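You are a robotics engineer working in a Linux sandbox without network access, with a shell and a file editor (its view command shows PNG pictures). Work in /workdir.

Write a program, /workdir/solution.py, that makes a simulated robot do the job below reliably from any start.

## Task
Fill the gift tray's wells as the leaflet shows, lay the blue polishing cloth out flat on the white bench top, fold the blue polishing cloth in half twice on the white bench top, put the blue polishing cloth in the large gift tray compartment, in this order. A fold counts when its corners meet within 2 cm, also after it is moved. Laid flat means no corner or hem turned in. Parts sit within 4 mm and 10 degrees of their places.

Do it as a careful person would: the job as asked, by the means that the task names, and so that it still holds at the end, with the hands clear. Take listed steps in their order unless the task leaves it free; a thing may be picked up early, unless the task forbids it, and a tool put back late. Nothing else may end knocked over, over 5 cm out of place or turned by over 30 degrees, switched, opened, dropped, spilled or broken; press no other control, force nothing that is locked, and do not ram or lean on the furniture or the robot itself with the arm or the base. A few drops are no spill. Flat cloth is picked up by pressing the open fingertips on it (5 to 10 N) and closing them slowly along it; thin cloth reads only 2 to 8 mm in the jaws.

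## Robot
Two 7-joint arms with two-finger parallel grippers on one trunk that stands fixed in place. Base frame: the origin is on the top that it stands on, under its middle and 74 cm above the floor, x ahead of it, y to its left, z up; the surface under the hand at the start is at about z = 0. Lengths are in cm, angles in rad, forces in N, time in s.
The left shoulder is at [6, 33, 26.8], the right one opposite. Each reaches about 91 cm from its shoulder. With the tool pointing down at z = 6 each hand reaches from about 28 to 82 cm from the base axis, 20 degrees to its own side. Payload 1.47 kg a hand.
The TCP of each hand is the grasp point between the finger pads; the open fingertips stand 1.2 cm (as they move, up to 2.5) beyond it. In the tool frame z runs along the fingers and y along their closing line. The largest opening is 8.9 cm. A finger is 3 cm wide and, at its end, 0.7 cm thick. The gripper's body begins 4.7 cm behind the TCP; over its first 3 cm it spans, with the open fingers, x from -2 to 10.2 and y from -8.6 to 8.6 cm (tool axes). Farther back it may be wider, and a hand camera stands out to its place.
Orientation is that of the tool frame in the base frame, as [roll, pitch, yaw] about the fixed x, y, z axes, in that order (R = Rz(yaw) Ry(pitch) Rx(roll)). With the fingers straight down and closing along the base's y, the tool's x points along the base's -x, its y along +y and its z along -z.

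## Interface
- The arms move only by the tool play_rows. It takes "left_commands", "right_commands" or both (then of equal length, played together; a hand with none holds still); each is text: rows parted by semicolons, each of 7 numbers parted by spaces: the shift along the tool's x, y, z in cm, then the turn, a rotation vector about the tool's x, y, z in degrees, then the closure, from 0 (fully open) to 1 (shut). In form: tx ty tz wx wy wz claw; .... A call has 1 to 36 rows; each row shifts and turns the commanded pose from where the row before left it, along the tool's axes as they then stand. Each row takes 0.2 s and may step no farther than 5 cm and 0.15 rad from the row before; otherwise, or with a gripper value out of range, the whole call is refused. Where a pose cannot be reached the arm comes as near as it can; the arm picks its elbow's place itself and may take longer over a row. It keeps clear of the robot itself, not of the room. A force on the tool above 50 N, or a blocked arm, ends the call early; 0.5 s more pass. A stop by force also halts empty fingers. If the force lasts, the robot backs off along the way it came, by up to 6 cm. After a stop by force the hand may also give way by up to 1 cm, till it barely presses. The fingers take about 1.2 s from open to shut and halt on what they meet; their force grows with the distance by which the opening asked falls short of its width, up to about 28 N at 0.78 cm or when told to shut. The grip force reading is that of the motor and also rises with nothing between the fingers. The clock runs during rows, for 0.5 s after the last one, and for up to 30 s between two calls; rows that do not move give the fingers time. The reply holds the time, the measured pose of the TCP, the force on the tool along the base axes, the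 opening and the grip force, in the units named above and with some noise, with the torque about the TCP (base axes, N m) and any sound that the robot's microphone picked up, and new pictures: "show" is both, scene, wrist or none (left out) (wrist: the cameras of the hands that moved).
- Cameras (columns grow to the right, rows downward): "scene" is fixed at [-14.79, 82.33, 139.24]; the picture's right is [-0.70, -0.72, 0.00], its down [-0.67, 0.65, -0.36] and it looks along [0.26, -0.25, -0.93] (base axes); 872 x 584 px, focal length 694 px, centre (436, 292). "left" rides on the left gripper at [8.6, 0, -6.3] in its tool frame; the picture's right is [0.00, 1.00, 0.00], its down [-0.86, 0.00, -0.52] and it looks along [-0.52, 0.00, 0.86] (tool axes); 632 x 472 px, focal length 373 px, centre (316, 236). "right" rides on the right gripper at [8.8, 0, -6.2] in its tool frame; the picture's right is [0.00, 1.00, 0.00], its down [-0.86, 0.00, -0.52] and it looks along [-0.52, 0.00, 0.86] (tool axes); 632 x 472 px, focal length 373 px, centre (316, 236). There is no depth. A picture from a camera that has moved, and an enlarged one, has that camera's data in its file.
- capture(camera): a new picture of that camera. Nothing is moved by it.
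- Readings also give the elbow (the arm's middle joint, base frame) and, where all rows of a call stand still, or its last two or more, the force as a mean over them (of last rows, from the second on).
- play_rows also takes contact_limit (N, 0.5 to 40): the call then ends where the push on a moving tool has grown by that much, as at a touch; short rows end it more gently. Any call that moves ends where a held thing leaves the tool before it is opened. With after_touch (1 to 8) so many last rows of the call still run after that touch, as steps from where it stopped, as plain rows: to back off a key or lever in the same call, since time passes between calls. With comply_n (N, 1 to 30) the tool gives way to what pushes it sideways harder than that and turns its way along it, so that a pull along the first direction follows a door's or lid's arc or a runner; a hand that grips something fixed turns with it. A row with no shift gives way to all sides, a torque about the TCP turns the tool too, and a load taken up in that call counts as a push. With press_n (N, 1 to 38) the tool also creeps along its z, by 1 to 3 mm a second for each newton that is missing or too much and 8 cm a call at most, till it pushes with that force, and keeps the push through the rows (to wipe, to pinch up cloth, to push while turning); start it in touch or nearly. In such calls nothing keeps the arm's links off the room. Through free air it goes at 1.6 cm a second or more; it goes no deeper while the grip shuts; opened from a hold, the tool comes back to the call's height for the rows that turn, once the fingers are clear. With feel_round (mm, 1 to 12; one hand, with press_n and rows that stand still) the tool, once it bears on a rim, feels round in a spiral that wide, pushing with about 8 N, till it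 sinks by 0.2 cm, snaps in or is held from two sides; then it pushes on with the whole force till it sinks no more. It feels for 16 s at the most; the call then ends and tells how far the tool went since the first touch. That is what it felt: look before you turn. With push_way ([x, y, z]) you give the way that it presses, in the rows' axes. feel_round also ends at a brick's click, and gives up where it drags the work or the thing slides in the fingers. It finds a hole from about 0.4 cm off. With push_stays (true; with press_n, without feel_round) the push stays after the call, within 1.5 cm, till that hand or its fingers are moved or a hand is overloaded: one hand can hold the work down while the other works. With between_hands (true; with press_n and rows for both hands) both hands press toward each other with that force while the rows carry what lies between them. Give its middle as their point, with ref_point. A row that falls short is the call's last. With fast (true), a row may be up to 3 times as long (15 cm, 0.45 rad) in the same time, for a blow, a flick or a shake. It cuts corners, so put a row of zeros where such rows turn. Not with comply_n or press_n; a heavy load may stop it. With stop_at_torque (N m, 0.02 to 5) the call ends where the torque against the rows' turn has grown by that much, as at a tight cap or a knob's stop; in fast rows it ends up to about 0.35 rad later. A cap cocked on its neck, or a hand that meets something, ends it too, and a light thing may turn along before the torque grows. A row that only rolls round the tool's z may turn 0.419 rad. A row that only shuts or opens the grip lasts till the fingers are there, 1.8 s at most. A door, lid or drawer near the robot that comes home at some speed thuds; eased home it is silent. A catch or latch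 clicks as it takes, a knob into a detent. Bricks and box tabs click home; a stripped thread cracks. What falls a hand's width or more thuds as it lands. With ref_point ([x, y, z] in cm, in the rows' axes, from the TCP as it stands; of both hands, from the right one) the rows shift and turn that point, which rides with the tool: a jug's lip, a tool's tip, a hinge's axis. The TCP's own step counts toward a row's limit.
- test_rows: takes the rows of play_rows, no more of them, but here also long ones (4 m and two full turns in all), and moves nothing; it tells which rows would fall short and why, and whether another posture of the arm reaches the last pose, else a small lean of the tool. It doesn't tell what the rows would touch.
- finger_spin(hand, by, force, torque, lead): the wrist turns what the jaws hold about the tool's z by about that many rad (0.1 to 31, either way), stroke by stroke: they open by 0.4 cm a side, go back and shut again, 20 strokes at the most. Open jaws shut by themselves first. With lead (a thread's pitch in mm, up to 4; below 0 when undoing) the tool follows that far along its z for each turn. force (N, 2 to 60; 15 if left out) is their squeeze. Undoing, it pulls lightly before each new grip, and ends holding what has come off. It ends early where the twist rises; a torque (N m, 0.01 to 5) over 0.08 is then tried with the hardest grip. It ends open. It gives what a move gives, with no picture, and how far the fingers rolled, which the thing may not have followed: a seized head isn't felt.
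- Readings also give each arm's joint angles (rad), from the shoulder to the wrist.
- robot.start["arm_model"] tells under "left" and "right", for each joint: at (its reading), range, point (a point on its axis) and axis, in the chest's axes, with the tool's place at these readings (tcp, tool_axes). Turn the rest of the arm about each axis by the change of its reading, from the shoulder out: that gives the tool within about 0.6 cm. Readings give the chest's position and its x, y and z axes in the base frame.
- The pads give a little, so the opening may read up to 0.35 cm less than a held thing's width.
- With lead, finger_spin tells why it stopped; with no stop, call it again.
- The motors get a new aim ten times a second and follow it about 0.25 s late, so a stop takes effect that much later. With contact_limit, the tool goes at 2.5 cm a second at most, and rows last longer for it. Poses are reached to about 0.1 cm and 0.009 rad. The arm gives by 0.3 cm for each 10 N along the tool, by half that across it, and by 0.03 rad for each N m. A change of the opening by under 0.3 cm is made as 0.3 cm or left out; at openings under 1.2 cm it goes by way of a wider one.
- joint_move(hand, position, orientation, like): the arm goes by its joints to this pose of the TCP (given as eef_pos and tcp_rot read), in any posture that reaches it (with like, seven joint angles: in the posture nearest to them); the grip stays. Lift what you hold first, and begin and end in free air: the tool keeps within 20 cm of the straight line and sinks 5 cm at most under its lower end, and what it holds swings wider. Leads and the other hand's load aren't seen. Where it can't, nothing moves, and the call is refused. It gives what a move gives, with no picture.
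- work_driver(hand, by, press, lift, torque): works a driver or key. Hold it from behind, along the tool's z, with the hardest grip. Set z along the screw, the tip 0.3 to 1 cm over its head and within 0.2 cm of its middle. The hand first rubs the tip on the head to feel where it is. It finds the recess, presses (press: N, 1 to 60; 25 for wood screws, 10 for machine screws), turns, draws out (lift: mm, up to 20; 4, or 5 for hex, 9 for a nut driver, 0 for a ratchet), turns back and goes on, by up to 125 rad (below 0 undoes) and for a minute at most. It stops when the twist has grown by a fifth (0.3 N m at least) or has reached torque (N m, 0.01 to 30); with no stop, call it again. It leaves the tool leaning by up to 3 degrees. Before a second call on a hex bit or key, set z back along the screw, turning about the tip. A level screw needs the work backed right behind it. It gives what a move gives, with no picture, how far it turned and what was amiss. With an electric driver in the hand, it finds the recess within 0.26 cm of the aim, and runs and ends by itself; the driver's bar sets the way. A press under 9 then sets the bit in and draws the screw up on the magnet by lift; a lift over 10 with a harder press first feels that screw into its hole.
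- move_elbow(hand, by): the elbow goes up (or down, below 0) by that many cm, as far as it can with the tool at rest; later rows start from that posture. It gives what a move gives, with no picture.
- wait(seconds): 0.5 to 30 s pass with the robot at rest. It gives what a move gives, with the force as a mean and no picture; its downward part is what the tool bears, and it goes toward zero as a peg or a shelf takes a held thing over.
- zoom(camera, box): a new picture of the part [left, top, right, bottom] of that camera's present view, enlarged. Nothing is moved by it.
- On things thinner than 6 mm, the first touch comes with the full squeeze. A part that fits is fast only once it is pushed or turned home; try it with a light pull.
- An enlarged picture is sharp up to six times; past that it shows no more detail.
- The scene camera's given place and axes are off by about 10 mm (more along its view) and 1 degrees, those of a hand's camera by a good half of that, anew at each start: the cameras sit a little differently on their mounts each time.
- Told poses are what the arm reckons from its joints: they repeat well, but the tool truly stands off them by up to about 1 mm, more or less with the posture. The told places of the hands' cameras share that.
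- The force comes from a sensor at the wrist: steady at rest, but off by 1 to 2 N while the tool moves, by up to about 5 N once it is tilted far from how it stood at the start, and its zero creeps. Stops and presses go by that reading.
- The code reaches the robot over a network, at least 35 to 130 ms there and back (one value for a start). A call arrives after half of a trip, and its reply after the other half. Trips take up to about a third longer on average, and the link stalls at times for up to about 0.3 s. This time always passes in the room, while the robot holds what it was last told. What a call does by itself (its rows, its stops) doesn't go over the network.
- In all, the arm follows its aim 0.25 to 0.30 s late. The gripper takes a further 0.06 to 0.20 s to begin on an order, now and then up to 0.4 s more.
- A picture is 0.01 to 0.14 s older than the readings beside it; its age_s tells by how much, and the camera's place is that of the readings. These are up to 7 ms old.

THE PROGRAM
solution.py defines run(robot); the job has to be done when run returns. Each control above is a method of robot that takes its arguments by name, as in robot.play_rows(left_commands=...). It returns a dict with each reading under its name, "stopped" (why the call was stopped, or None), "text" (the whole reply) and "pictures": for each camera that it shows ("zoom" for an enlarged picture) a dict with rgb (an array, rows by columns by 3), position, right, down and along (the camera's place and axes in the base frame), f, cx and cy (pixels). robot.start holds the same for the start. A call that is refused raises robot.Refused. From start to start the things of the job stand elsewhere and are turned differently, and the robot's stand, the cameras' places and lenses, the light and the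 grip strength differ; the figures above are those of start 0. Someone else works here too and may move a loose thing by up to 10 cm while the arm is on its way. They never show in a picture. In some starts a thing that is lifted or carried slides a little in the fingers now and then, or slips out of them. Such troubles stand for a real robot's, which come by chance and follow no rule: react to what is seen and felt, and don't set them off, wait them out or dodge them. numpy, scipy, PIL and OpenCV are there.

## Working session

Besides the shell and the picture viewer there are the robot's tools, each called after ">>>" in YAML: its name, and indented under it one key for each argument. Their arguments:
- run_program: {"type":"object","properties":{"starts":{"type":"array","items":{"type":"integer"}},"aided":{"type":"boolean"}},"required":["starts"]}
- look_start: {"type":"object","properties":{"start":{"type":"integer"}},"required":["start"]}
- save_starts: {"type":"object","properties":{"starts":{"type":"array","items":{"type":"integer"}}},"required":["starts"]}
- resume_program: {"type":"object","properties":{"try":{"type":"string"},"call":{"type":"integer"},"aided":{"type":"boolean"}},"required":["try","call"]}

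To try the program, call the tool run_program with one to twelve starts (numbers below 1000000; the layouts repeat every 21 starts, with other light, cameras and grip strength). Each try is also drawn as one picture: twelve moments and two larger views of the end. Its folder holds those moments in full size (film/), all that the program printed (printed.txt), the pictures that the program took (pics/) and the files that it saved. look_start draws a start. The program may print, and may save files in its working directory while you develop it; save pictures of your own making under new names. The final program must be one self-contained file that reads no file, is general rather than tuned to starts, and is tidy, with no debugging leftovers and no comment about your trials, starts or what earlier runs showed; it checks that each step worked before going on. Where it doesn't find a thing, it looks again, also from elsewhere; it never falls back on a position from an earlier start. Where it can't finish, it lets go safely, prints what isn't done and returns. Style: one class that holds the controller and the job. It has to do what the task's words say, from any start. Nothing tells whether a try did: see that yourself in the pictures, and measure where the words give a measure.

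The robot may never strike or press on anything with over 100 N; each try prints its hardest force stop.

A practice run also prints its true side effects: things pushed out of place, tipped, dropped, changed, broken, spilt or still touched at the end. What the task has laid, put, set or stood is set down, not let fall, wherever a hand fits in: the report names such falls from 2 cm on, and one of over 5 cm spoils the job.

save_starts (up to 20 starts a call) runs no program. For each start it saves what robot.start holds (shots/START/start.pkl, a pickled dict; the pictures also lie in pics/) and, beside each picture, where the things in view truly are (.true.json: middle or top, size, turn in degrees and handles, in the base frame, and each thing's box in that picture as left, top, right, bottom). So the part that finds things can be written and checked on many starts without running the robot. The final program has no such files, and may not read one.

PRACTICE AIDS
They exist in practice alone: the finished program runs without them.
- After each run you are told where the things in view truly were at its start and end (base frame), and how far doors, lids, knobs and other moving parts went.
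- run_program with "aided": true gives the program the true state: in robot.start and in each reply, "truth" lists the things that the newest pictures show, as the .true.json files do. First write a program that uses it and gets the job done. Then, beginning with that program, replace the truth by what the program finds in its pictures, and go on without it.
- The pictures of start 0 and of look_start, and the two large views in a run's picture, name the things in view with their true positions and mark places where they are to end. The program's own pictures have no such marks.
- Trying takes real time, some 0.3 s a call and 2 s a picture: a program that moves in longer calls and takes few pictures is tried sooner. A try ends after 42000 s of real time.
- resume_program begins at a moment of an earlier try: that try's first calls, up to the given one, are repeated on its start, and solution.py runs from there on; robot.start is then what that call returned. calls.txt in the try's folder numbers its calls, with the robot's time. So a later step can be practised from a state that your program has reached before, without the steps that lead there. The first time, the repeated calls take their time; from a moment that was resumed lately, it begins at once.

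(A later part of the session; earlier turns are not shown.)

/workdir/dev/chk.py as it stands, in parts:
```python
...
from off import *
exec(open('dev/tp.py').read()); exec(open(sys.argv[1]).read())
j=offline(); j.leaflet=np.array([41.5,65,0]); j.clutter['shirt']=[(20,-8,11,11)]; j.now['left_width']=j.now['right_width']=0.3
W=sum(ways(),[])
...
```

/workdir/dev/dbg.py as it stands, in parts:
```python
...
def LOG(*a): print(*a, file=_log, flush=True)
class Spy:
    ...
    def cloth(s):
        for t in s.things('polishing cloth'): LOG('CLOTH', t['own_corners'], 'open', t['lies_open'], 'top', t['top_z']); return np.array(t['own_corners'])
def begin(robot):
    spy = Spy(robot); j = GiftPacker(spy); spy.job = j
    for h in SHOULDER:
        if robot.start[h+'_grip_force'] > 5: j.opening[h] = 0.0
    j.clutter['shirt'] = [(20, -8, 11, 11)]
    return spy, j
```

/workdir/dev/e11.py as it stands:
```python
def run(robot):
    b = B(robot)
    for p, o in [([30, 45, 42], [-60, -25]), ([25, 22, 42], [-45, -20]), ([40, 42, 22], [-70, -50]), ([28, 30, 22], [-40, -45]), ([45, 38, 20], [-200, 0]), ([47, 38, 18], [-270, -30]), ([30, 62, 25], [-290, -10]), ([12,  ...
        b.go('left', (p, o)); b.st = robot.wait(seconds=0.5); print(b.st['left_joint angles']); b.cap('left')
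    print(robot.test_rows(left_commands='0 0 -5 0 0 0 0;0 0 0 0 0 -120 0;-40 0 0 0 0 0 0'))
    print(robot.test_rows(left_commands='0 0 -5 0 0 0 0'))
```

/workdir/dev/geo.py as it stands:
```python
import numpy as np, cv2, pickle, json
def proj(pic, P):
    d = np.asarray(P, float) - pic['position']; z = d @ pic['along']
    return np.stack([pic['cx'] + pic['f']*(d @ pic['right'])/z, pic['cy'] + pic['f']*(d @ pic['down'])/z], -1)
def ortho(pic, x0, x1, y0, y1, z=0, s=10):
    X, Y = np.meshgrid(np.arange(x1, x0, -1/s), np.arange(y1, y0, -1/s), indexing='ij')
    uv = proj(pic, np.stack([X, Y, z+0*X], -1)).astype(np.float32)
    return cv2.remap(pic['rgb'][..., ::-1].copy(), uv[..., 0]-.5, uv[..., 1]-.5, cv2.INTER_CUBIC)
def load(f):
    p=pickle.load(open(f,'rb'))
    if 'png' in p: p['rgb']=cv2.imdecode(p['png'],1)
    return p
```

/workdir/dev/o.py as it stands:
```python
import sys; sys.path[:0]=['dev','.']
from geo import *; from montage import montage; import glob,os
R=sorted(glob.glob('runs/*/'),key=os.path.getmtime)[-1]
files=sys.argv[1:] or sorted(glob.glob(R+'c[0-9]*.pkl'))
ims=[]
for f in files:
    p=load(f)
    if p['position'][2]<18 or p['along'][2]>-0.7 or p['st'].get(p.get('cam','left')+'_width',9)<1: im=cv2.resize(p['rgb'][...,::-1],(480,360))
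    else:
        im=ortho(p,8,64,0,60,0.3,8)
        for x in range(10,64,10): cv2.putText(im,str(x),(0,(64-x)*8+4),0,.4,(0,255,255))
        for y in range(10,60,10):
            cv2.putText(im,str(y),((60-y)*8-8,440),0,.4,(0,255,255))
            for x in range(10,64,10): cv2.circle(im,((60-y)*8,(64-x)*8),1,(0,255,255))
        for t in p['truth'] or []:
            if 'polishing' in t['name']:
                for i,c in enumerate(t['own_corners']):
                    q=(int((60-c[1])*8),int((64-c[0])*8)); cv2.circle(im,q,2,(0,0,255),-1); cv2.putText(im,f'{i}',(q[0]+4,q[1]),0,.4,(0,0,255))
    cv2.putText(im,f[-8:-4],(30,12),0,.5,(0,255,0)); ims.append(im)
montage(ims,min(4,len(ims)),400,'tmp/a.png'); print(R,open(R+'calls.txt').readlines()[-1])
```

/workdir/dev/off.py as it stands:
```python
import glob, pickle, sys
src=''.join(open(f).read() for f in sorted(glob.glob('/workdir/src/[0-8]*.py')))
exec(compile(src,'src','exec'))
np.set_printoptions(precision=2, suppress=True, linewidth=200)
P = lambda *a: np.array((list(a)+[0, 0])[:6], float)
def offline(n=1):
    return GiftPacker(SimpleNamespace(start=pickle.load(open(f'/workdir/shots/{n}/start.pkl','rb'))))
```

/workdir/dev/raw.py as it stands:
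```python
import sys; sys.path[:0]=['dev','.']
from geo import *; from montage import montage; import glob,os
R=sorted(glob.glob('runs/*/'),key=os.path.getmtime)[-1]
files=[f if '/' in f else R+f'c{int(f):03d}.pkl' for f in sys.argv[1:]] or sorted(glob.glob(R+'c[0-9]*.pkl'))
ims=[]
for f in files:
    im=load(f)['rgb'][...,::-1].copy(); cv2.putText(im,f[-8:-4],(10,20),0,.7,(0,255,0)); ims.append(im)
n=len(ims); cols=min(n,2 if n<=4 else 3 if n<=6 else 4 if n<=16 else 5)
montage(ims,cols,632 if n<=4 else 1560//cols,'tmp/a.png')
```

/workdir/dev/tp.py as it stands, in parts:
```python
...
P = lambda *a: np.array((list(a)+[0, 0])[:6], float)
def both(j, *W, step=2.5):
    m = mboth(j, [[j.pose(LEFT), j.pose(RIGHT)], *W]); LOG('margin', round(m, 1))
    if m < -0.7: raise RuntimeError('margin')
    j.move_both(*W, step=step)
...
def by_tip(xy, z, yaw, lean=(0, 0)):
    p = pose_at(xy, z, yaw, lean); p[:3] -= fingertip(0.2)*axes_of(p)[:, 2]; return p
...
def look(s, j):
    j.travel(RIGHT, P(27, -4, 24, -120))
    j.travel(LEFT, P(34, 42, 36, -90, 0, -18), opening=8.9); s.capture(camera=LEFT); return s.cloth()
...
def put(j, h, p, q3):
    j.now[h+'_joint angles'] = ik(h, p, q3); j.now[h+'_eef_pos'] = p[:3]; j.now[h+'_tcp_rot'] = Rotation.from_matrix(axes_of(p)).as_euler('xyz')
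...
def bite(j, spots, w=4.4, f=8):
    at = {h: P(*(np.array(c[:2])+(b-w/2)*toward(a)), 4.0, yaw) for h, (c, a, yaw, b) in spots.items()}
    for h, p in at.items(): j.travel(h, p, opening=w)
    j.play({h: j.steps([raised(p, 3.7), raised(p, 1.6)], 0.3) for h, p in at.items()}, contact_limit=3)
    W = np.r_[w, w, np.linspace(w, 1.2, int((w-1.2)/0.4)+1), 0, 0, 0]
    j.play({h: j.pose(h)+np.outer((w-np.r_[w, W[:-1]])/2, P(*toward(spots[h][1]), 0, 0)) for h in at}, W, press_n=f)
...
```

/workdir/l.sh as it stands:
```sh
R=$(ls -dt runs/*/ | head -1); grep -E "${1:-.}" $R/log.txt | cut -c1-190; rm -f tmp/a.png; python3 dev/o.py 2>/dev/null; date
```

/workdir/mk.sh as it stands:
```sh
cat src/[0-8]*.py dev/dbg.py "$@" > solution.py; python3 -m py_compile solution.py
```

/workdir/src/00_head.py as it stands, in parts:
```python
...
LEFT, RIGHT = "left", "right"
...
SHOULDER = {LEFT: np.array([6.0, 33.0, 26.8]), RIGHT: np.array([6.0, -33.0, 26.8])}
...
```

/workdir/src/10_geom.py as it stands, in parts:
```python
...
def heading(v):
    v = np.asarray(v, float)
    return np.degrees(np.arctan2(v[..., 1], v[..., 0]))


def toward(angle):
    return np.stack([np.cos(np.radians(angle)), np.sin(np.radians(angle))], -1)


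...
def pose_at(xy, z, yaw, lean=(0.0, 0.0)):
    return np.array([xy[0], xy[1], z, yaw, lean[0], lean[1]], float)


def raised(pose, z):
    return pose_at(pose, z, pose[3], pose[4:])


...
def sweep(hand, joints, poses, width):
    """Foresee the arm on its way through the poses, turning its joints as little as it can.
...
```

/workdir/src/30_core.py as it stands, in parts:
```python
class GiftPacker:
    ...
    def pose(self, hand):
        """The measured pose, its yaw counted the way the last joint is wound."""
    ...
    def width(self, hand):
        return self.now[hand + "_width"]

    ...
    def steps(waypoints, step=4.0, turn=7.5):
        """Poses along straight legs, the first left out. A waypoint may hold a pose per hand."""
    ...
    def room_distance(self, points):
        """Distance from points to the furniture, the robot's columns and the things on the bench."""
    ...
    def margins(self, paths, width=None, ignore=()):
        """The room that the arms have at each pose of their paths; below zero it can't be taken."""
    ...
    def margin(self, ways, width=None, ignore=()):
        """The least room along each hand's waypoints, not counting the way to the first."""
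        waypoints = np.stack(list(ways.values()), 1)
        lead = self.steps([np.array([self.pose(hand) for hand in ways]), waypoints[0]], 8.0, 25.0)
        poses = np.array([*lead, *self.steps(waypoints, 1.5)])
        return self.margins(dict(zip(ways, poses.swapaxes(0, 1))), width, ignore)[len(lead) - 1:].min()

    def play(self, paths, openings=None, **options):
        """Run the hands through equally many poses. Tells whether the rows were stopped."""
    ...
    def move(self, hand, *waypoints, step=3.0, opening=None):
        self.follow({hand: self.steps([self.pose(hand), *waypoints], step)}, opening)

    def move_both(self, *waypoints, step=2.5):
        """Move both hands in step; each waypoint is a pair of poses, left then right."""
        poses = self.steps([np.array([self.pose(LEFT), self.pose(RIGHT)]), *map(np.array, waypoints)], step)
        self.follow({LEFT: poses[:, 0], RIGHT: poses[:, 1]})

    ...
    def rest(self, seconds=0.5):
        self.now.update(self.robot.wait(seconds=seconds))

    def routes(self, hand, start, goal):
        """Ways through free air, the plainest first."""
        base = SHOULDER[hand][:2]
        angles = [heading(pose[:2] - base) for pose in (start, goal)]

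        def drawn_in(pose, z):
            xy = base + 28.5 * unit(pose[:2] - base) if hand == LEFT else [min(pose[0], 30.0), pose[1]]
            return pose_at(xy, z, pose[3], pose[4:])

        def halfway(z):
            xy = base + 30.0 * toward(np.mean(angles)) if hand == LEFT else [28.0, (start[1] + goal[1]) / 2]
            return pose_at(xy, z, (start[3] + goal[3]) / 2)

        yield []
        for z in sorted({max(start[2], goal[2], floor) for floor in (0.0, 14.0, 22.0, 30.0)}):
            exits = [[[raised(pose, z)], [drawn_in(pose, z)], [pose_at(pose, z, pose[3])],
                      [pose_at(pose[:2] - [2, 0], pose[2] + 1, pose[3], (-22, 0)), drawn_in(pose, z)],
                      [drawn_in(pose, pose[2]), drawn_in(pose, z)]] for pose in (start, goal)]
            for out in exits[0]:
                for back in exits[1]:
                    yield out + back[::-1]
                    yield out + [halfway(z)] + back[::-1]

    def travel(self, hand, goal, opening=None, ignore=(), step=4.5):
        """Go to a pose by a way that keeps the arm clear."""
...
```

View /workdir/tmp/a.png

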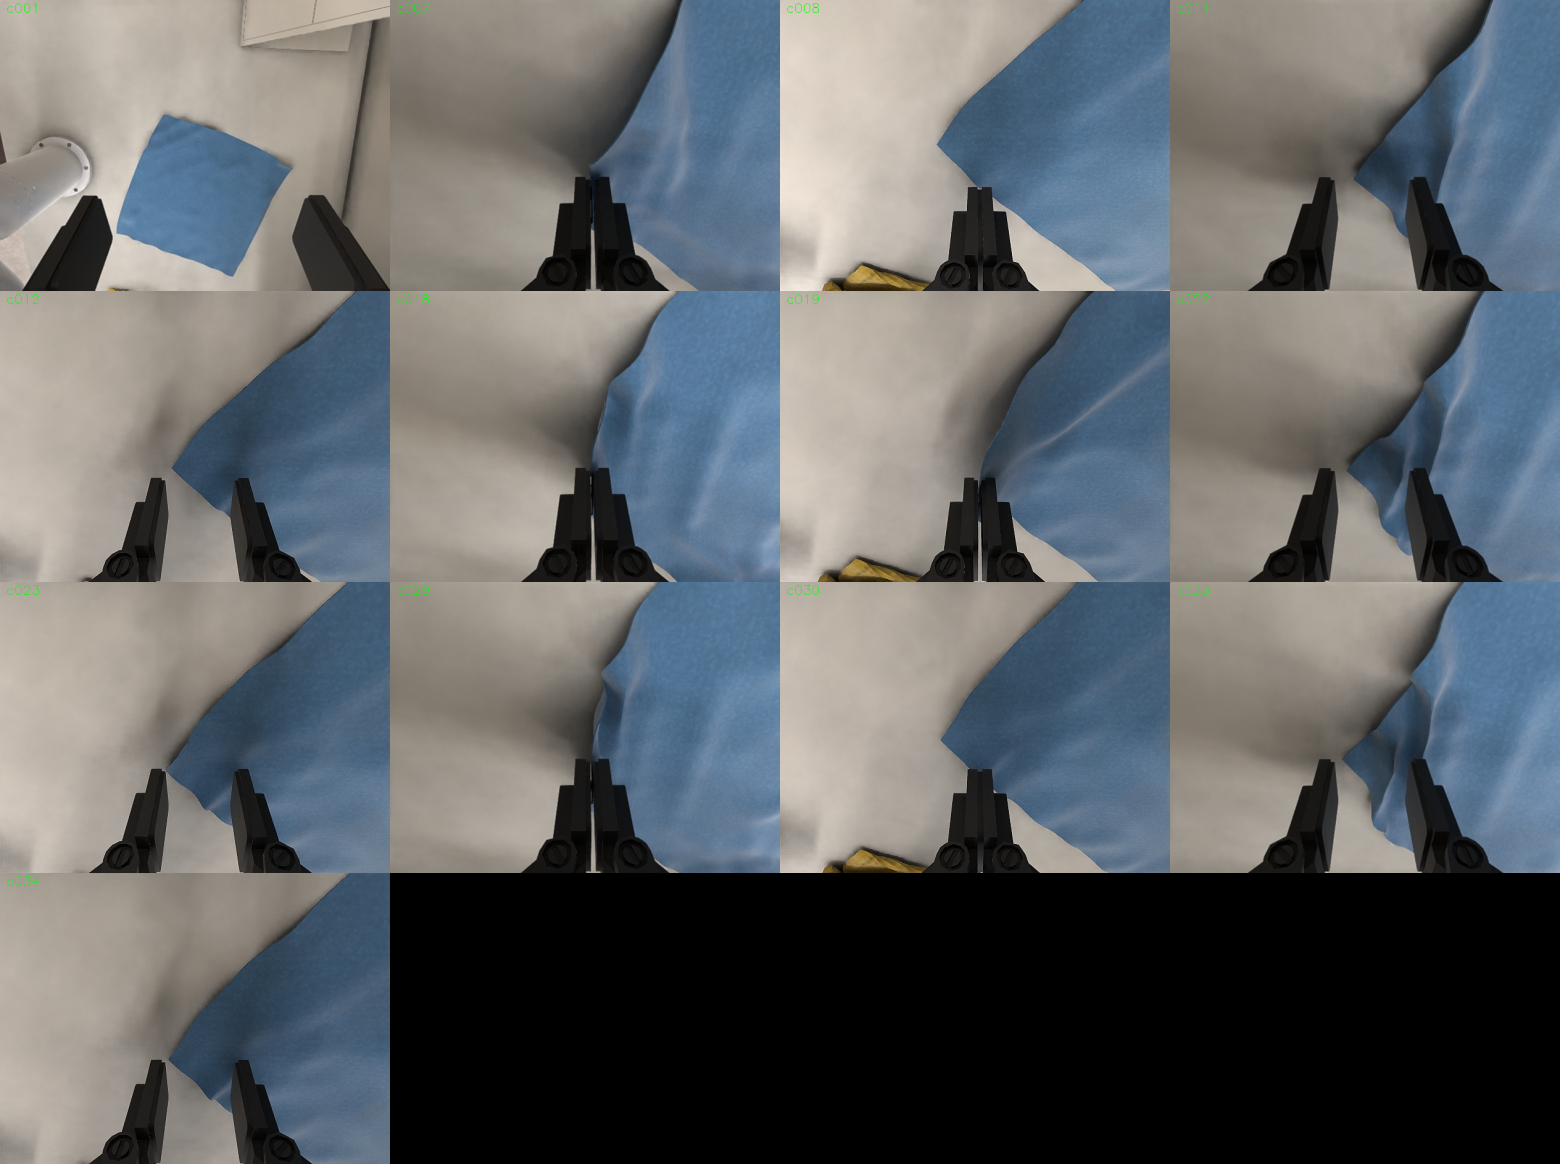

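```bash
cd /workdir && cat >> dev/tp.py <<'EOF'
def fold1(s, j, C):
    c = C[:, :2].mean(0); a = heading(C[0]+C[1]-C[2]-C[3]); LOG(c, a)
    spots = {LEFT: [C[3], a-45, a-135, 2.7], RIGHT: [C[2], a+45, a-45, 2.7]}; todo = dict(spots)
    for k in range(4):
        bite(j, todo, 3.8+0.5*k)
        todo = {h: v for h, v in todo.items() if j.width(h) < 0.1}
        if not todo: break
        for h, v in todo.items():
            LOG('MISS', h); v[3] += 0.5; j.move(h, raised(j.pose(h), 4.5)); s.capture(camera=h); v[0] = s.cloth()[3 if h == LEFT else 2]
    A = {h: j.pose(h) for h in SHOULDER}
    B = {LEFT: C[0, :2]+(spots[LEFT][3]-0.2)*toward(a-135), RIGHT: C[1, :2]+(spots[RIGHT][3]-0.2)*toward(a+135)}
    W = [[by_tip(A[h][:2]+t*(B[h]-A[h][:2]), z, A[h][3]+k*sg, l*toward(a)) for h, sg, l in ((LEFT, 90, ll), (RIGHT, -90, lr))]
         for t, z, k, ll, lr in [(0.06, 2.2, 0, 0, 0), (0.26, 6, 0.1, 0, 0), (0.5, 7.5, 0.4, -8, 0), (0.78, 5, 0.8, -12, -10), (1, 2.2, 1, -8, -8), (1, 1.3, 1, -3, -3)]]
    both(j, *W, step=1.8); s.capture(camera=LEFT); s.capture(camera=RIGHT); s.cloth()
    out = {LEFT: a+45, RIGHT: a-45}
    k = np.linspace(0, 1, 7)
    j.play({h: j.pose(h)+np.outer(k*2.2, P(*toward(b), 0, 0)) for h, b in out.items()}, np.minimum(k*5, 3)); s.capture(camera=LEFT); s.capture(camera=RIGHT); s.cloth()
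    j.move_both([j.pose(h)+P(-1, 0, 3, 0, -12, 0) for h in SHOULDER])
def fold2_path(A, B, a):
    n = toward(a-90); x = np.array([1., 0])
    return [by_tip(A[:2]+t*(B-A[:2]), z, A[3], l*n+lx*x) for t, z, l, lx in [(0, 0.2, 0, 0), (0.06, 2.2, 3, -6), (0.26, 6.5, 12, -16), (0.5, 8, 22, -10), (0.78, 6, 30, 0), (1, 3.0, 35, 0), (1, 2.0, 35, 0)]]
EOF
cat > dev/e21.py <<'EOF'
def run(robot):
    s, j = begin(robot); s.capture(camera=LEFT); C = s.cloth()
    fold1(s, j, C); C = look(s, j)[:, :2]
    j.travel(RIGHT, P(30, -30, 24, -150))
    a = heading(C[0]+C[3]-C[1]-C[2])-90
    e = (C[0]+C[3])/2-5.5*toward(a); g = (C[1]+C[2])/2-5.5*toward(a)
    bite(j, {LEFT: (e, a-90, a-180, 3.6)}, 5.2); s.capture(camera=LEFT); s.cloth()
    W = fold2_path(j.pose(LEFT), g+3.2*toward(a+90), a)
    m = j.margin({LEFT: np.array(W)}); LOG('margin', m)
    if m < -0.7: return
    j.move(LEFT, *W[:4], step=1.8); s.capture(camera=LEFT); s.cloth()
    j.move(LEFT, *W[4:], step=1.8); s.capture(camera=LEFT); s.cloth()
    k = np.linspace(0, 1, 7)
    j.play({LEFT: j.pose(LEFT)+np.outer(k, P(*(3*toward(a-90)), 0.6, 0))}, np.minimum(k*5, 3)); s.capture(camera=LEFT); s.cloth()
    j.move(LEFT, j.pose(LEFT)+P(*(2*toward(a-90)), 3, 0)); s.capture(camera=LEFT)
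    j.travel(LEFT, P(34, 42, 36, -90, 0, -18), opening=8.9); s.capture(camera=LEFT); s.cloth()
EOF
cat > tmp/t.py <<'EOF'
exec(open('dev/off.py').read()); j=offline(1); exec(open('dev/tp.py').read())
j.leaflet=np.array([41.5,65,0]); j.clutter['shirt']=[(20,-8,11,11)]; j.tray=np.array([14,67,12.])
put(j,RIGHT,P(30,-30,24,-150),0); a=-23.4
e=np.array([52.8,32.6])-5.5*toward(a); g=np.array([41.7,6])-5.5*toward(a)
A=P(*(e+3.6*toward(a-90)),2.6,a-180); put(j,LEFT,A,0); j.now['left_width']=1
W=fold2_path(A,g+3.2*toward(a+90),a); print(j.margins({LEFT:j.steps(W,1.5)}))
EOF
python3 tmp/t.py; sh mk.sh dev/tp.py dev/e21.py
```

```text
[ 0.79 -0.04 -0.3   0.18  1.17  2.44  3.1   2.95  2.79  2.71  2.68  2.31  1.99  1.7   1.44  1.24  1.75  2.38  2.81  2.64  1.76]
```

```bash
cd /workdir && sed -i 's/(0.06, 2.2, 3, -6), (0.26, 6.5, 12, -16)/(0.05, 2.0, 0, -13), (0.26, 6.5, 10, -20)/' dev/tp.py && python3 tmp/t.py; sh mk.sh dev/tp.py dev/e21.py
```

```text
[1.06 1.33 1.57 2.41 3.17 4.21 3.58 3.36 3.11 3.01 2.72 2.31 1.99 1.7  1.44 1.23 1.74 2.38 2.81 2.64 1.76]
```

>>> resume_program:
  try: "031_start1"
  call: 267
  aided: true

```text
start 1: the program crashed; ended at 548 s after 21 calls; force stops 0; side effects: none; picture: runs/033_start1/film.png
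truly, at the start (base frame, cm): gift tray middle [14.2, 76.0, 1.1], turned -89.0 degrees; napkin ring middle [31.1, 48.4, 1.4], turned -72.0 degrees; thimble middle [28.2, 27.5, 1.4], turned -91.0 degrees; napkin ring middle [27.9, 58.0, 1.4], turned -84.0 degrees; pill pot middle [35.2, 41.5, 1.6], turned -100.0 degrees; polish phial middle [37.7, 49.7, 2.6], turned -80.0 degrees; brooch mount middle [17.9, 93.6, 1.3], turned -98.0 degrees; blue polishing cloth middle [19.5, 44.7, 1.6], its own corners [[13.6, 49.4, 0.1], [9.6, 43.4, 1.0], [29.2, 41.0, 0.1], [22.7, 53.4, 0.1]], 26% lying open; white bench top top [29.6, 19.2, 0.0], turned -90.0 degrees; large gift tray compartment top [8.0, 75.9, 0.4], turned -89.0 degrees; yellow t-shirt middle [19.9, -7.1, 3.2], its own corners (two of the hem, then the upper outer ends) [[12.0, -7.5, 0.1], [19.2, -6.7, 0.1], [24.8, -16.9, 0.1], [14.4, 0.6, 0.1]], the middle of its top edge [28.3, -9.3, 0.5], 20% lying open
truly, at the end (base frame, cm): gift tray middle [14.2, 76.0, 1.1], turned -89.0 degrees; napkin ring middle [20.7, 82.4, 1.9], turned -41.0 degrees; thimble middle [20.6, 76.6, 2.4], turned -59.0 degrees; napkin ring middle [20.9, 69.7, 1.9], turned -52.0 degrees; pill pot middle [26.9, 82.5, 2.1], turned -69.0 degrees; polish phial middle [26.9, 76.1, 3.1], turned -49.0 degrees; brooch mount middle [27.1, 69.8, 1.8], turned 91.0 degrees; blue polishing cloth middle [41.3, 21.4, 0.2], its own corners [[52.4, 32.4, 0.7], [43.0, 5.1, 0.3], [41.7, 6.3, 1.8], [52.2, 32.1, 0.6]], 50% lying open; white bench top top [29.6, 19.2, 0.0], turned -90.0 degrees; large gift tray compartment top [8.0, 75.9, 0.4], turned -89.0 degrees; folded yellow t-shirt middle [16.7, -49.5, 3.1], turned -89.0 degrees; yellow t-shirt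 middle [19.9, -7.1, 3.2], its own corners (two of the hem, then the upper outer ends) [[12.0, -7.5, 0.1], [19.2, -6.7, 0.1], [24.8, -16.9, 0.1], [14.4, 0.6, 0.1]], the middle of its top edge [28.3, -9.3, 0.5], 20% lying open; folded yellow t-shirt middle [16.6, -50.3, 1.0], turned -91.0 degrees
Traceback (most recent call last):
  File "solution.py", line 447, in run
    bite(j, {LEFT: (e, a-90, a-180, 3.6)}, 5.2); s.capture(camera=LEFT); s.cloth()
    ~~~~^^^^^^^^^^^^^^^^^^^^^^^^^^^^^^^^^^^^^^^
  File "solution.py", line 411, in bite
    for h, p in at.items(): j.travel(h, p, opening=w)
                            ~~~~~~~~^^^^^^^^^^^^^^^^^
  File "solution.py", line 306, in travel
    raise RuntimeError(f"no clear way for the {hand} hand")
RuntimeError: no clear way for the left hand
```

```bash
cd /workdir && sh l.sh; python3 dev/raw.py
```

```text
#1 cap left 
CLOTH [[52.8, 32.6, 0.9], [41.7, 6.0, 0.1], [15.8, 17.3, 0.1], [27.4, 43.5, 0.9]] open 0.97 top 1.2
[34.4 24.9] -23.40047755519243
#2 [3s t=516] fold1>bite>travel l [  27.7   42.8    4.  -158.5    0.1   -0.1] z=4.04 F=[ 0.3  0.4 -0.2] w=3.84 g=0.0 q3,7=-0.1,0.0
#3 [5s t=519] fold1>bite>travel r [ 16.3  17.5   4.  -68.2   0.2   0.2] z=3.98 F=[ 0.  -0.1  0. ] w=3.76 g=0.0 q3,7=-0.0,-0.6
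#4 [9s t=520] fold1>bite l [  27.8   42.8    2.6 -158.3    0.    -0.1] z=2.61 F=[ 0.4 -0.2  0.2] w=3.84 g=0.0 q3,7=-0.1,0.0
#4 [9s t=520] fold1>bite r [ 16.6  17.6   2.6 -68.3  -0.3   0.1] z=2.61 F=[ 0.  -0.1  0.6] w=3.76 g=0.0 q3,7=-0.0,-0.6
#5 [20s t=524] fold1>bite l [  28.6   41.     2.6 -158.3   -0.1   -0.1] z=2.61 F=[-0.5  1.8  7.7] w=0.16 g=27.8 q3,7=-0.1,0.1
#5 [20s t=524] fold1>bite r [ 18.3  18.4   2.6 -68.3  -0.1  -0.5] z=2.62 F=[-1.7 -0.6  7.9] w=0.04 g=0.1 q3,7=-0.0,-0.6
MISS right
#6 [23s t=524] fold1>move r [ 18.4  18.2   4.  -68.3  -0.   -0.1] z=3.95 F=[0.  0.1 0. ] w=0.04 g=0.0 q3,7=-0.0,-0.6
#7 cap right fold1
CLOTH [[52.8, 32.6, 0.9], [41.6, 6.1, 0.1], [16.1, 18.0, 0.1], [28.5, 41.0, 1.7]] open 0.95 top 1.7
#8 [27s t=526] fold1>bite>travel r [ 17.1  18.5   4.1 -68.4  -0.1   0.3] z=4.07 F=[ 0.1 -0.1  0.1] w=4.32 g=0.0 q3,7=-0.0,-0.6
#9 [33s t=528] fold1>bite r [ 17.   18.4   2.5 -68.4  -0.1  -0.4] z=2.54 F=[0.  0.1 0.9] w=4.37 g=0.2 q3,7=-0.0,-0.6
#10 [46s t=531] fold1>bite r [ 18.9  19.4   2.6 -68.3   0.   -0.7] z=2.64 F=[-1.3 -0.2  8.3] w=0.16 g=27.4 q3,7=-0.0,-0.6
margin 1.2
#11 [76s t=536] fold1>both>move_both l [ 50.4  31.8   3.8 -68.5  -2.8   1.2] z=3.77 F=[0.3 0.  0.5] w=0.16 g=27.9 q3,7=0.2,2.0
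#11 [76s t=536] fold1>both>move_both r [  40.5    8.6    3.5 -158.7   -3.     1.6] z=3.48 F=[ 0.2 -0.2  0.2] w=0.16 g=28.3 q3,7=-0.3,0.4
#12 cap left fold1
#13 cap right fold1
CLOTH [[52.3, 32.4, 0.9], [43.0, 5.1, 0.2], [41.0, 8.6, 1.4], [50.3, 31.7, 2.8]] open 0.49 top 2.8
#14 [90s t=538] fold1 l [ 52.4  32.6   3.8 -68.2  -2.9   1.2] z=3.8 F=[ 0.3  0.1 -0.1] w=3.0 g=0.0 q3,7=0.1,2.0
#14 [90s t=538] fold1 r [  41.3    6.5    3.4 -158.4   -2.6    1.8] z=3.4 F=[ 0.1 -0.3  0. ] w=2.95 g=0.0 q3,7=-0.3,0.4
#15 cap left fold1
#16 cap right fold1
CLOTH [[52.4, 32.4, 0.7], [43.0, 5.1, 0.3], [41.7, 6.3, 1.8], [52.2, 32.1, 0.6]] open 0.5 top 1.8
#17 [93s t=540] fold1>move_both l [ 51.5  32.5   6.8 -68.4 -14.7   1.2] z=6.79 F=[ 0.2  0.1 -0.2] w=3.0 g=0.0 q3,7=0.2,1.9
#17 [93s t=540] fold1>move_both r [  40.4    6.5    6.4 -158.7  -14.6    1.8] z=6.41 F=[0.1 0.  0.4] w=2.95 g=0.1 q3,7=-0.5,0.6
#18 [95s t=542] look>travel r [  26.9   -4.    24.  -119.9   -0.5   -0.2] z=23.99 F=[ 0.1 -0.4 -0.1] w=2.95 g=0.1 q3,7=-0.5,0.1
#19 [99s t=546] look>travel l [ 33.9  42.   36.  -89.9  -0.4 -17.8] z=36.0 F=[0.2 0.1 0. ] w=8.83 g=0.0 q3,7=0.1,1.5
#20 cap left look
CLOTH [[52.4, 32.4, 0.7], [43.0, 5.1, 0.3], [41.7, 6.3, 1.8], [52.2, 32.1, 0.6]] open 0.5 top 1.8
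#21 [101s t=548] travel r [  30.   -30.    24.  -149.6   -0.1   -0.1] z=24.04 F=[ 0.2 -0.3  0. ] w=2.95 g=0.0 q3,7=-0.6,0.1
runs/033_start1/ 288 548.3 s play_rows

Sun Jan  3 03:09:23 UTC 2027
```

View /workdir/tmp/a.png

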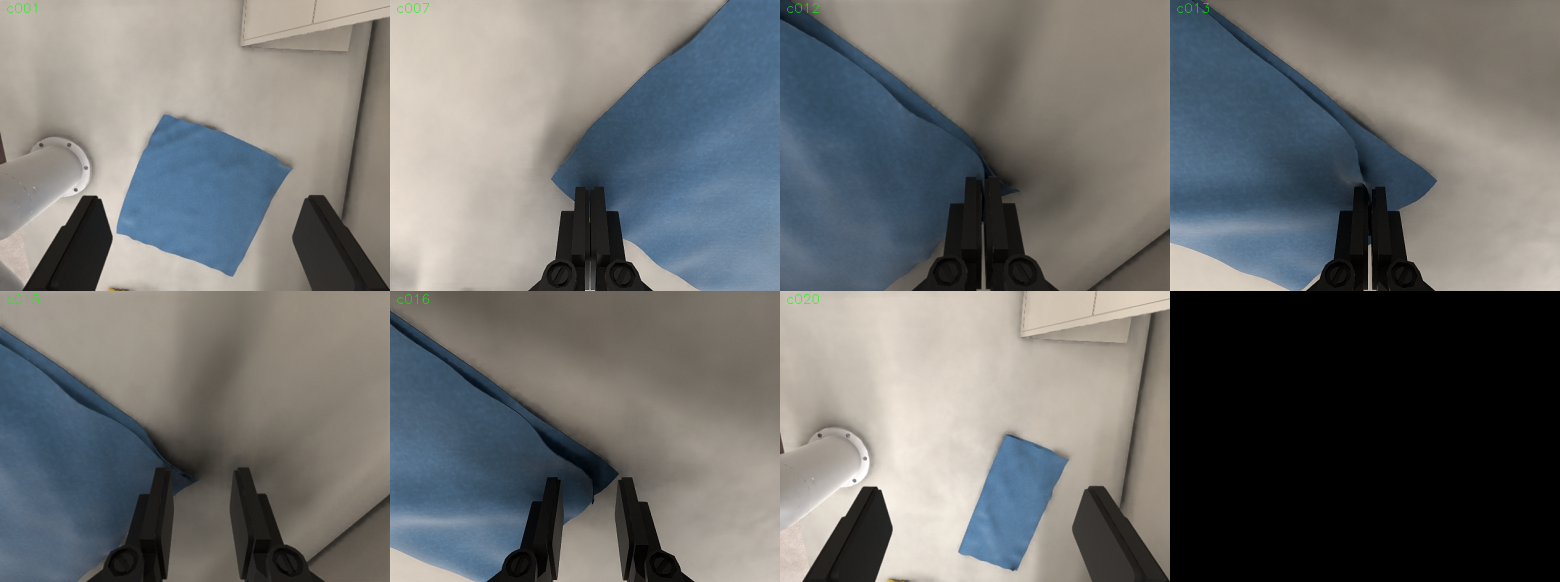

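```bash
cd /workdir && python3 - <<'EOF'
s=open('src/30_core.py').read()
s=s.replace("""                      [pose_at(pose[:2] - [2, 0], pose[2] + 1, pose[3], (-22, 0)), drawn_in(pose, z)],
""","""                      [pose_at(pose[:2] - [1, 0], pose[2], pose[3], (-20, 0)),
                       pose_at(pose[:2] - [6, 0], (pose[2] + z) / 2, pose[3], (-30, 0)), drawn_in(pose, z)],
""")
open('src/30_core.py','w').write(s)
EOF
cat > tmp/t.py <<'EOF'
exec(open('dev/off.py').read()); j=offline(1); exec(open('dev/tp.py').read())
import time
put(j,RIGHT,P(30,-30,24,-150),0); a=-23.4
put(j,LEFT,P(34,42,36,-90,0,-18),0.1)
def fo(paths,op=None): print(len(paths[LEFT]), j.margins(paths))
j.follow=fo
t=time.time(); j.travel(LEFT,P(46.9,33.5,4,-200),5.2); print(time.time()-t)
EOF
python3 tmp/t.py
cat > dev/e22.py <<'EOF'
def run(robot):
    s, j = begin(robot); s.capture(camera=LEFT); C = s.cloth()[:, :2]
    a = heading(C[0]+C[3]-C[1]-C[2])-90
    j.travel(LEFT, P(34, 46, 30, -120))
    o = toward(a-45); p = P(*(C[2]-2.5*o), 3.5, a-135)
    j.travel(RIGHT, p+P(0, 0, 0.8, 0), opening=0); j.move(RIGHT, p, p+P(*(2.5*o), -0.1, 0), step=0.7); s.capture(camera=RIGHT); s.cloth()
    j.play({RIGHT: j.steps([j.pose(RIGHT), raised(j.pose(RIGHT), 2.2)], 0.3)}, contact_limit=6); j.rest(1.0); s.capture(camera=RIGHT); s.cloth()
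    j.move(RIGHT, j.pose(RIGHT)+P(-1, 0, 3, 0, -12, 0)); s.capture(camera=RIGHT); s.cloth()
    j.travel(RIGHT, P(30, -30, 24, -150))
    e = (C[0]+C[3])/2-5.5*toward(a); g = (C[1]+C[2])/2-5.5*toward(a)
    bite(j, {LEFT: (e, a-90, a-180, 3.6)}, 5.2); s.capture(camera=LEFT); s.cloth()
    W = fold2_path(j.pose(LEFT), g+3.2*toward(a+90), a)
    m = j.margin({LEFT: np.array(W)}); LOG('margin', m)
    if m < -0.7: return
    j.move(LEFT, *W[:4], step=1.8); s.capture(camera=LEFT); s.cloth()
    j.move(LEFT, *W[4:], step=1.8); s.capture(camera=LEFT); s.cloth()
    k = np.linspace(0, 1, 7)
    j.play({LEFT: j.pose(LEFT)+np.outer(k, P(*(3*toward(a-90)), 0.6, 0))}, np.minimum(k*5, 3)); s.capture(camera=LEFT); s.cloth()
    j.move(LEFT, j.pose(LEFT)+P(*(2*toward(a-90)), 3, 0)); s.capture(camera=LEFT)
    j.travel(LEFT, P(34, 42, 36, -90, 0, -18), opening=8.9); s.capture(camera=LEFT); s.cloth()
EOF
sh mk.sh dev/tp.py dev/e22.py
```

```text
Traceback (most recent call last):
  File "/workdir/tmp/t.py", line 7, in <module>
    t=time.time(); j.travel(LEFT,P(46.9,33.5,4,-200),5.2); print(time.time()-t)
                   ~~~~~~~~^^^^^^^^^^^^^^^^^^^^^^^^^^^^^^
  File "src", line 307, in travel
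RuntimeError: no clear way for the left hand
```

```bash
cd /workdir && cat > tmp/t.py <<'EOF'
exec(open('dev/off.py').read()); j=offline(1); exec(open('dev/tp.py').read())
put(j,RIGHT,P(30,-30,24,-150),0); a=-23.4
for z in (2.6,3.4,4):
  for x in (40,44,47,50):
    p=P(x,33.5,z,-200); put(j,LEFT,p,0); arm=sweep(LEFT,j.now['left_joint angles'],[p],5); d=j.room_distance(arm.centres)[0]-arm.radii; print(z,x,d.min(),d.argmin(),arm.centres[0,d.argmin()])
EOF
python3 tmp/t.py
```

```text
2.6 40 3.0580148278323493 13 [40.  33.5 29.6]
2.6 44 2.8025969646606788 13 [44.  33.5 29.6]
2.6 47 2.802596964660685 13 [47.  33.5 29.6]
2.6 50 2.8025969646606876 13 [50.  33.5 29.6]
3.4 40 2.397259759663214 13 [40.  33.5 30.4]
3.4 44 2.1178344238091107 13 [44.  33.5 30.4]
3.4 47 2.1178344238090867 13 [47.  33.5 30.4]
3.4 50 2.1178344238091045 13 [50.  33.5 30.4]
4 40 1.921290200541243 13 [40.  33.5 31. ]
4 44 1.621502894272143 13 [44.  33.5 31. ]
4 47 1.6215028942721395 13 [47.  33.5 31. ]
4 50 1.6215028942721466 13 [50.  33.5 31. ]
```

```bash
cd /workdir && cat > tmp/t.py <<'EOF'
exec(open('dev/off.py').read()); j=offline(1); exec(open('dev/tp.py').read())
put(j,RIGHT,P(30,-30,24,-150),0); a=-23.4
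put(j,LEFT,P(34,42,36,-90,0,-18),0.1)
start=j.pose(LEFT); goal=P(46.9,33.5,4,-200)
for v in list(j.routes(LEFT,start,goal))[:22]:
    m=j.margins({LEFT:j.steps([start,start,*v,goal],1.5)},8.8); print(len(v),round(m.min(),1),m.argmin(),len(m), j.steps([start,start,*v,goal],1.5)[m.argmin()])
EOF
python3 tmp/t.py
```

```text
0 -1.1 20 25 [  44.75   34.92    9.33 -181.67   -0.     -3.  ]
2 -3.6 19 39 [  46.9    33.5    31.64 -200.      0.      0.  ]
3 -3.6 21 41 [  46.9    33.5    31.64 -200.      0.      0.  ]
2 -2.1 18 40 [  35.58   33.36   33.22 -200.      0.      0.  ]
3 -2.1 19 41 [  35.58   33.36   33.22 -200.      0.      0.  ]
2 -3.6 19 39 [  46.9    33.5    31.64 -200.      0.      0.  ]
3 -3.6 21 41 [  46.9    33.5    31.64 -200.      0.      0.  ]
4 -2.1 19 44 [  36.1    33.39   32.   -200.     -7.5     0.  ]
5 -2.1 20 45 [  36.1    33.39   32.   -200.     -7.5     0.  ]
3 -2.1 18 48 [  34.5    33.35   33.09 -200.      0.      0.  ]
4 -2.1 19 49 [  34.5    33.35   33.09 -200.      0.      0.  ]
2 -3.6 19 39 [  46.9    33.5    31.64 -200.      0.      0.  ]
3 -3.6 21 41 [  46.9    33.5    31.64 -200.      0.      0.  ]
2 -2.1 18 40 [  35.58   33.36   33.22 -200.      0.      0.  ]
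3 -2.1 19 41 [  35.58   33.36   33.22 -200.      0.      0.  ]
2 -3.6 19 39 [  46.9    33.5    31.64 -200.      0.      0.  ]
3 -3.6 21 41 [  46.9    33.5    31.64 -200.      0.      0.  ]
4 -2.1 19 44 [  36.1    33.39   32.   -200.     -7.5     0.  ]
5 -2.1 20 45 [  36.1    33.39   32.   -200.     -7.5     0.  ]
3 -2.1 18 48 [  34.5    33.35   33.09 -200.      0.      0.  ]
4 -2.1 19 49 [  34.5    33.35   33.09 -200.      0.      0.  ]
2 -3.6 21 41 [  46.9    33.5    31.64 -200.      0.      0.  ]
```

```bash
cd /workdir && python3 - <<'EOF'
s=open('src/30_core.py').read()
s=s[:s.index("    def routes(")]+'''    def route(self, hand, goal, width, ignore=()):
        """Waypoints through free air: the plainest way if it is clear, else one bent until it is."""
        start, base = self.pose(hand), SHOULDER[hand][:2]

        def rated(vias):
            margins = self.margins({hand: self.steps([start, start, *vias, goal], 1.5)}, width, ignore)
            ramp = 0.12 * np.arange(len(margins)) - 0.4
            wanted = np.minimum(1.5, np.minimum(margins[0] + ramp, max(margins[-1], 0.3) + ramp[::-1]))
            return SimpleNamespace(vias=vias, lack=(np.maximum(wanted - margins, 0) ** 2).sum(),
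                                   passable=margins.min() > min(-0.3, margins[0] - 0.2))

        bearing = (heading(start[:2] - base) + heading(goal[:2] - base)) / 2
        hub = base + 29.0 * toward(bearing) if hand == LEFT else [28.0, (start[1] + goal[1]) / 2]
        plain = [[]]
        for z in sorted({max(start[2], goal[2], floor) for floor in (0.0, 14.0, 22.0, 30.0)}):
            plain += [[raised(start, z), raised(goal, z)],
                      [raised(start, z), pose_at(hub, z, (start[3] + goal[3]) / 2), raised(goal, z)]]
        plain += [[raised(start, max(start[2], 12)), pose_at(hub, 18, (start[3] + goal[3]) / 2), raised(goal, max(goal[2], 12))]]
        best = None
        for option in map(rated, plain):
            if best is None or option.lack < best.lack:
                best = option
            if best.lack < 0.05:
                break
        random = np.random.default_rng(0)
        for _ in range(400):
            if best.lack < 0.05:
                break
            vias = np.array(best.vias) if len(best.vias) else np.linspace(start, goal, 5)[1:-1]
            vias[random.integers(len(vias))] += random.normal(0, [2, 2, 2.5, 10, 6, 6]) * random.uniform(0.3, 1.5)
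            vias[:, 2] = np.maximum(vias[:, 2], min(start[2], goal[2]))
            best = min(best, rated(vias), key=lambda option: option.lack)
        if not best.passable:
            raise RuntimeError(f"no clear way for the {hand} hand")
        return [*best.vias, goal]

    def travel(self, hand, goal, opening=None, ignore=(), step=4.5):
        way = self.route(hand, goal, max(self.width(hand), opening or 0), ignore)
        self.move(hand, *way, step=step, opening=opening)
'''
open('src/30_core.py','w').write(s)
EOF
cat > tmp/t.py <<'EOF'
exec(open('dev/off.py').read()); j=offline(1); exec(open('dev/tp.py').read())
import time
put(j,RIGHT,P(30,-30,24,-150),0); a=-23.4
put(j,LEFT,P(34,42,36,-90,0,-18),0.1)
t=time.time(); w=j.route(LEFT,P(46.9,33.5,4,-200),8.9); print(time.time()-t,np.array(w),j.margins({LEFT:j.steps([j.pose(LEFT),*w],1.5)}))
EOF
python3 tmp/t.py;  sh mk.sh dev/tp.py dev/e22.py
```

```text
0.04978799819946289 [[  34.     42.     36.    -90.     -0.    -18.  ]
 [  34.62   37.67   18.   -145.      0.      0.  ]
 [  45.39   34.31   13.45 -194.78    1.7    18.25]
 [  46.9    33.5     4.   -200.      0.      0.  ]] [8.24 7.38 6.63 6.02 5.46 5.08 5.01 4.98 4.87 4.93 5.19 5.64 5.9  5.98 5.44 5.03 4.78 4.71 4.85 5.19 5.54 5.17 4.67 3.67 2.71 2.   1.66 1.76 1.6  1.62]
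```

>>> resume_program:
  try: "033_start1"
  call: 286
  aided: true

```text
start 1: the program ran to its end; ended at 584 s after 25 calls; force stops 0; side effects: none; picture: runs/034_start1/film.png
truly, at the start (base frame, cm): gift tray middle [14.2, 76.0, 1.1], turned -89.0 degrees; napkin ring middle [31.1, 48.4, 1.4], turned -72.0 degrees; thimble middle [28.2, 27.5, 1.4], turned -91.0 degrees; napkin ring middle [27.9, 58.0, 1.4], turned -84.0 degrees; pill pot middle [35.2, 41.5, 1.6], turned -100.0 degrees; polish phial middle [37.7, 49.7, 2.6], turned -80.0 degrees; brooch mount middle [17.9, 93.6, 1.3], turned -98.0 degrees; blue polishing cloth middle [19.5, 44.7, 1.6], its own corners [[13.6, 49.4, 0.1], [9.6, 43.4, 1.0], [29.2, 41.0, 0.1], [22.7, 53.4, 0.1]], 26% lying open; white bench top top [29.6, 19.2, 0.0], turned -90.0 degrees; large gift tray compartment top [8.0, 75.9, 0.4], turned -89.0 degrees; yellow t-shirt middle [19.9, -7.1, 3.2], its own corners (two of the hem, then the upper outer ends) [[12.0, -7.5, 0.1], [19.2, -6.7, 0.1], [24.8, -16.9, 0.1], [14.4, 0.6, 0.1]], the middle of its top edge [28.3, -9.3, 0.5], 20% lying open
truly, at the end (base frame, cm): gift tray middle [14.2, 76.0, 1.1], turned -89.0 degrees; napkin ring middle [20.7, 82.4, 1.9], turned -41.0 degrees; thimble middle [20.6, 76.6, 2.4], turned -59.0 degrees; napkin ring middle [20.9, 69.7, 1.9], turned -52.0 degrees; pill pot middle [26.9, 82.5, 2.1], turned -69.0 degrees; polish phial middle [26.9, 76.1, 3.1], turned -49.0 degrees; brooch mount middle [27.1, 69.8, 1.8], turned 91.0 degrees; blue polishing cloth middle [38.8, 14.2, 0.4], its own corners [[42.7, 6.0, 0.9], [43.0, 5.1, 0.1], [42.4, 5.5, 0.7], [42.1, 5.5, 0.8]], 26% lying open; white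 bench top top [29.6, 19.2, 0.0], turned -90.0 degrees; folded yellow t-shirt middle [16.7, -49.5, 3.1], turned -89.0 degrees; yellow t-shirt middle [19.9, -7.1, 3.2], its own corners (two of the hem, then the upper outer ends) [[12.0, -7.5, 0.1], [19.2, -6.7, 0.1], [24.8, -16.9, 0.1], [14.4, 0.6, 0.1]], the middle of its top edge [28.3, -9.3, 0.5], 20% lying open; folded yellow t-shirt middle [16.6, -50.3, 1.0], turned -91.0 degrees
```

```bash
cd /workdir && sh l.sh; python3 dev/raw.py
```

```text
#1 cap left 
CLOTH [[52.4, 32.4, 0.7], [43.0, 5.1, 0.3], [41.7, 6.3, 1.8], [52.2, 32.1, 0.6]] open 0.5 top 1.8
#2 [2s t=549] travel>move l [  33.9   46.1   30.  -119.9    0.1   -0. ] z=29.99 F=[ 0.2 -0.1  0.1] w=8.88 g=0.0 q3,7=-0.3,0.8
#3 [5s t=552] travel>move r [  40.6    8.6    4.3 -155.3    0.1    0.3] z=4.29 F=[0.2 0.1 0.2] w=0.0 g=22.5 q3,7=-0.5,0.2
#4 [8s t=554] move r [  41.7    6.3    3.5 -155.7    0.2   -0.3] z=3.45 F=[ 0.  -0.3  0.5] w=0.0 g=22.2 q3,7=-0.5,0.1
#5 cap right 
CLOTH [[52.4, 32.4, 0.7], [43.0, 5.1, 0.1], [42.3, 5.7, 1.0], [52.2, 32.1, 0.6]] open 0.5 top 1.4
#6 [15s t=556]  r [  41.8    6.3    2.7 -155.7   -0.1   -0.6] z=2.67 F=[0.3 0.3 1.3] w=0.0 g=22.1 q3,7=-0.5,0.1
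#8 cap right 
CLOTH [[52.4, 32.4, 0.7], [43.0, 5.2, 0.0], [42.4, 5.6, 0.1], [52.2, 32.1, 0.6]] open 0.5 top 1.4
#9 [25s t=559] move r [  40.7    6.3    5.7 -155.5  -12.1   -0.4] z=5.66 F=[-0.1  0.  -0.2] w=0.0 g=22.5 q3,7=-0.7,0.3
#10 cap right 
CLOTH [[52.4, 32.4, 0.7], [43.0, 5.1, 0.1], [42.4, 5.7, 0.7], [52.2, 32.1, 0.6]] open 0.5 top 1.4
#11 [28s t=562] travel>move r [  29.9  -29.9   24.  -150.    -0.1    0. ] z=24.0 F=[-0.1 -0.3  0.2] w=0.0 g=22.0 q3,7=-0.7,0.3
#12 [31s t=565] bite>travel>move l [ 46.9  33.3   4.  159.6  -0.1   0.1] z=4.03 F=[ 0.4  0.  -0.4] w=5.16 g=0.1 q3,7=-0.4,-0.5
#13 [36s t=567] bite l [ 46.8  33.3   2.5 159.2  -0.1   0.1] z=2.45 F=[0.4 0.  1.1] w=5.16 g=0.0 q3,7=-0.3,-0.5
#14 [55s t=571] bite l [ 46.   30.9   2.7 159.6  -0.4   0.1] z=2.69 F=[1.  2.4 8.4] w=0.4 g=28.0 q3,7=-0.3,-0.4
#15 cap left 
CLOTH [[51.1, 31.0, 1.2], [43.0, 5.1, 0.1], [42.4, 5.7, 0.7], [51.0, 30.8, 2.0]] open 0.46 top 2.8
margin 0.8542954653020978
#16 [72s t=574] move l [ 41.2  19.8   9.8 159.1 -17.7 -20.5] z=9.84 F=[0.1 0.2 0.1] w=0.36 g=28.2 q3,7=-0.1,0.8
#17 cap left 
CLOTH [[46.7, 20.3, 9.4], [43.0, 5.1, 0.1], [42.4, 5.6, 0.7], [46.3, 20.1, 10.0]] open 0.32 top 10.0
#18 [86s t=576] move l [ 37.9   9.3   4.1 159.8 -12.2 -32.8] z=4.14 F=[0.5 0.1 0.3] w=0.36 g=27.7 q3,7=0.0,1.0
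#19 cap left 
CLOTH [[43.4, 10.2, 3.4], [43.0, 5.1, 0.1], [42.4, 5.6, 0.7], [42.9, 9.9, 4.1]] open 0.26 top 4.3
#20 [94s t=578]  l [ 36.8   6.5   4.7 159.7 -12.  -32.9] z=4.72 F=[ 0.2  0.2 -0.1] w=2.95 g=0.0 q3,7=0.0,1.0
#21 cap left 
CLOTH [[42.7, 6.0, 0.9], [43.0, 5.1, 0.1], [42.4, 5.5, 0.7], [42.1, 5.5, 0.8]] open 0.26 top 1.9
#22 [95s t=580] move l [ 36.1   4.7   7.7 159.7 -12.  -32.9] z=7.71 F=[ 0.1  0.  -0.2] w=2.95 g=0.1 q3,7=0.1,1.0
#23 cap left 
#24 [99s t=584] travel>move l [ 34.   42.   36.1 -90.   -0.1 -17.9] z=36.06 F=[ 0.4 -0.1 -0.1] w=8.83 g=0.1 q3,7=-0.2,1.6
#25 cap left 
CLOTH [[42.7, 6.0, 0.9], [43.0, 5.1, 0.1], [42.4, 5.5, 0.7], [42.1, 5.5, 0.8]] open 0.26 top 1.9
runs/034_start1/ 311 584.1 s capture

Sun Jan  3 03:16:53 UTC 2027
```

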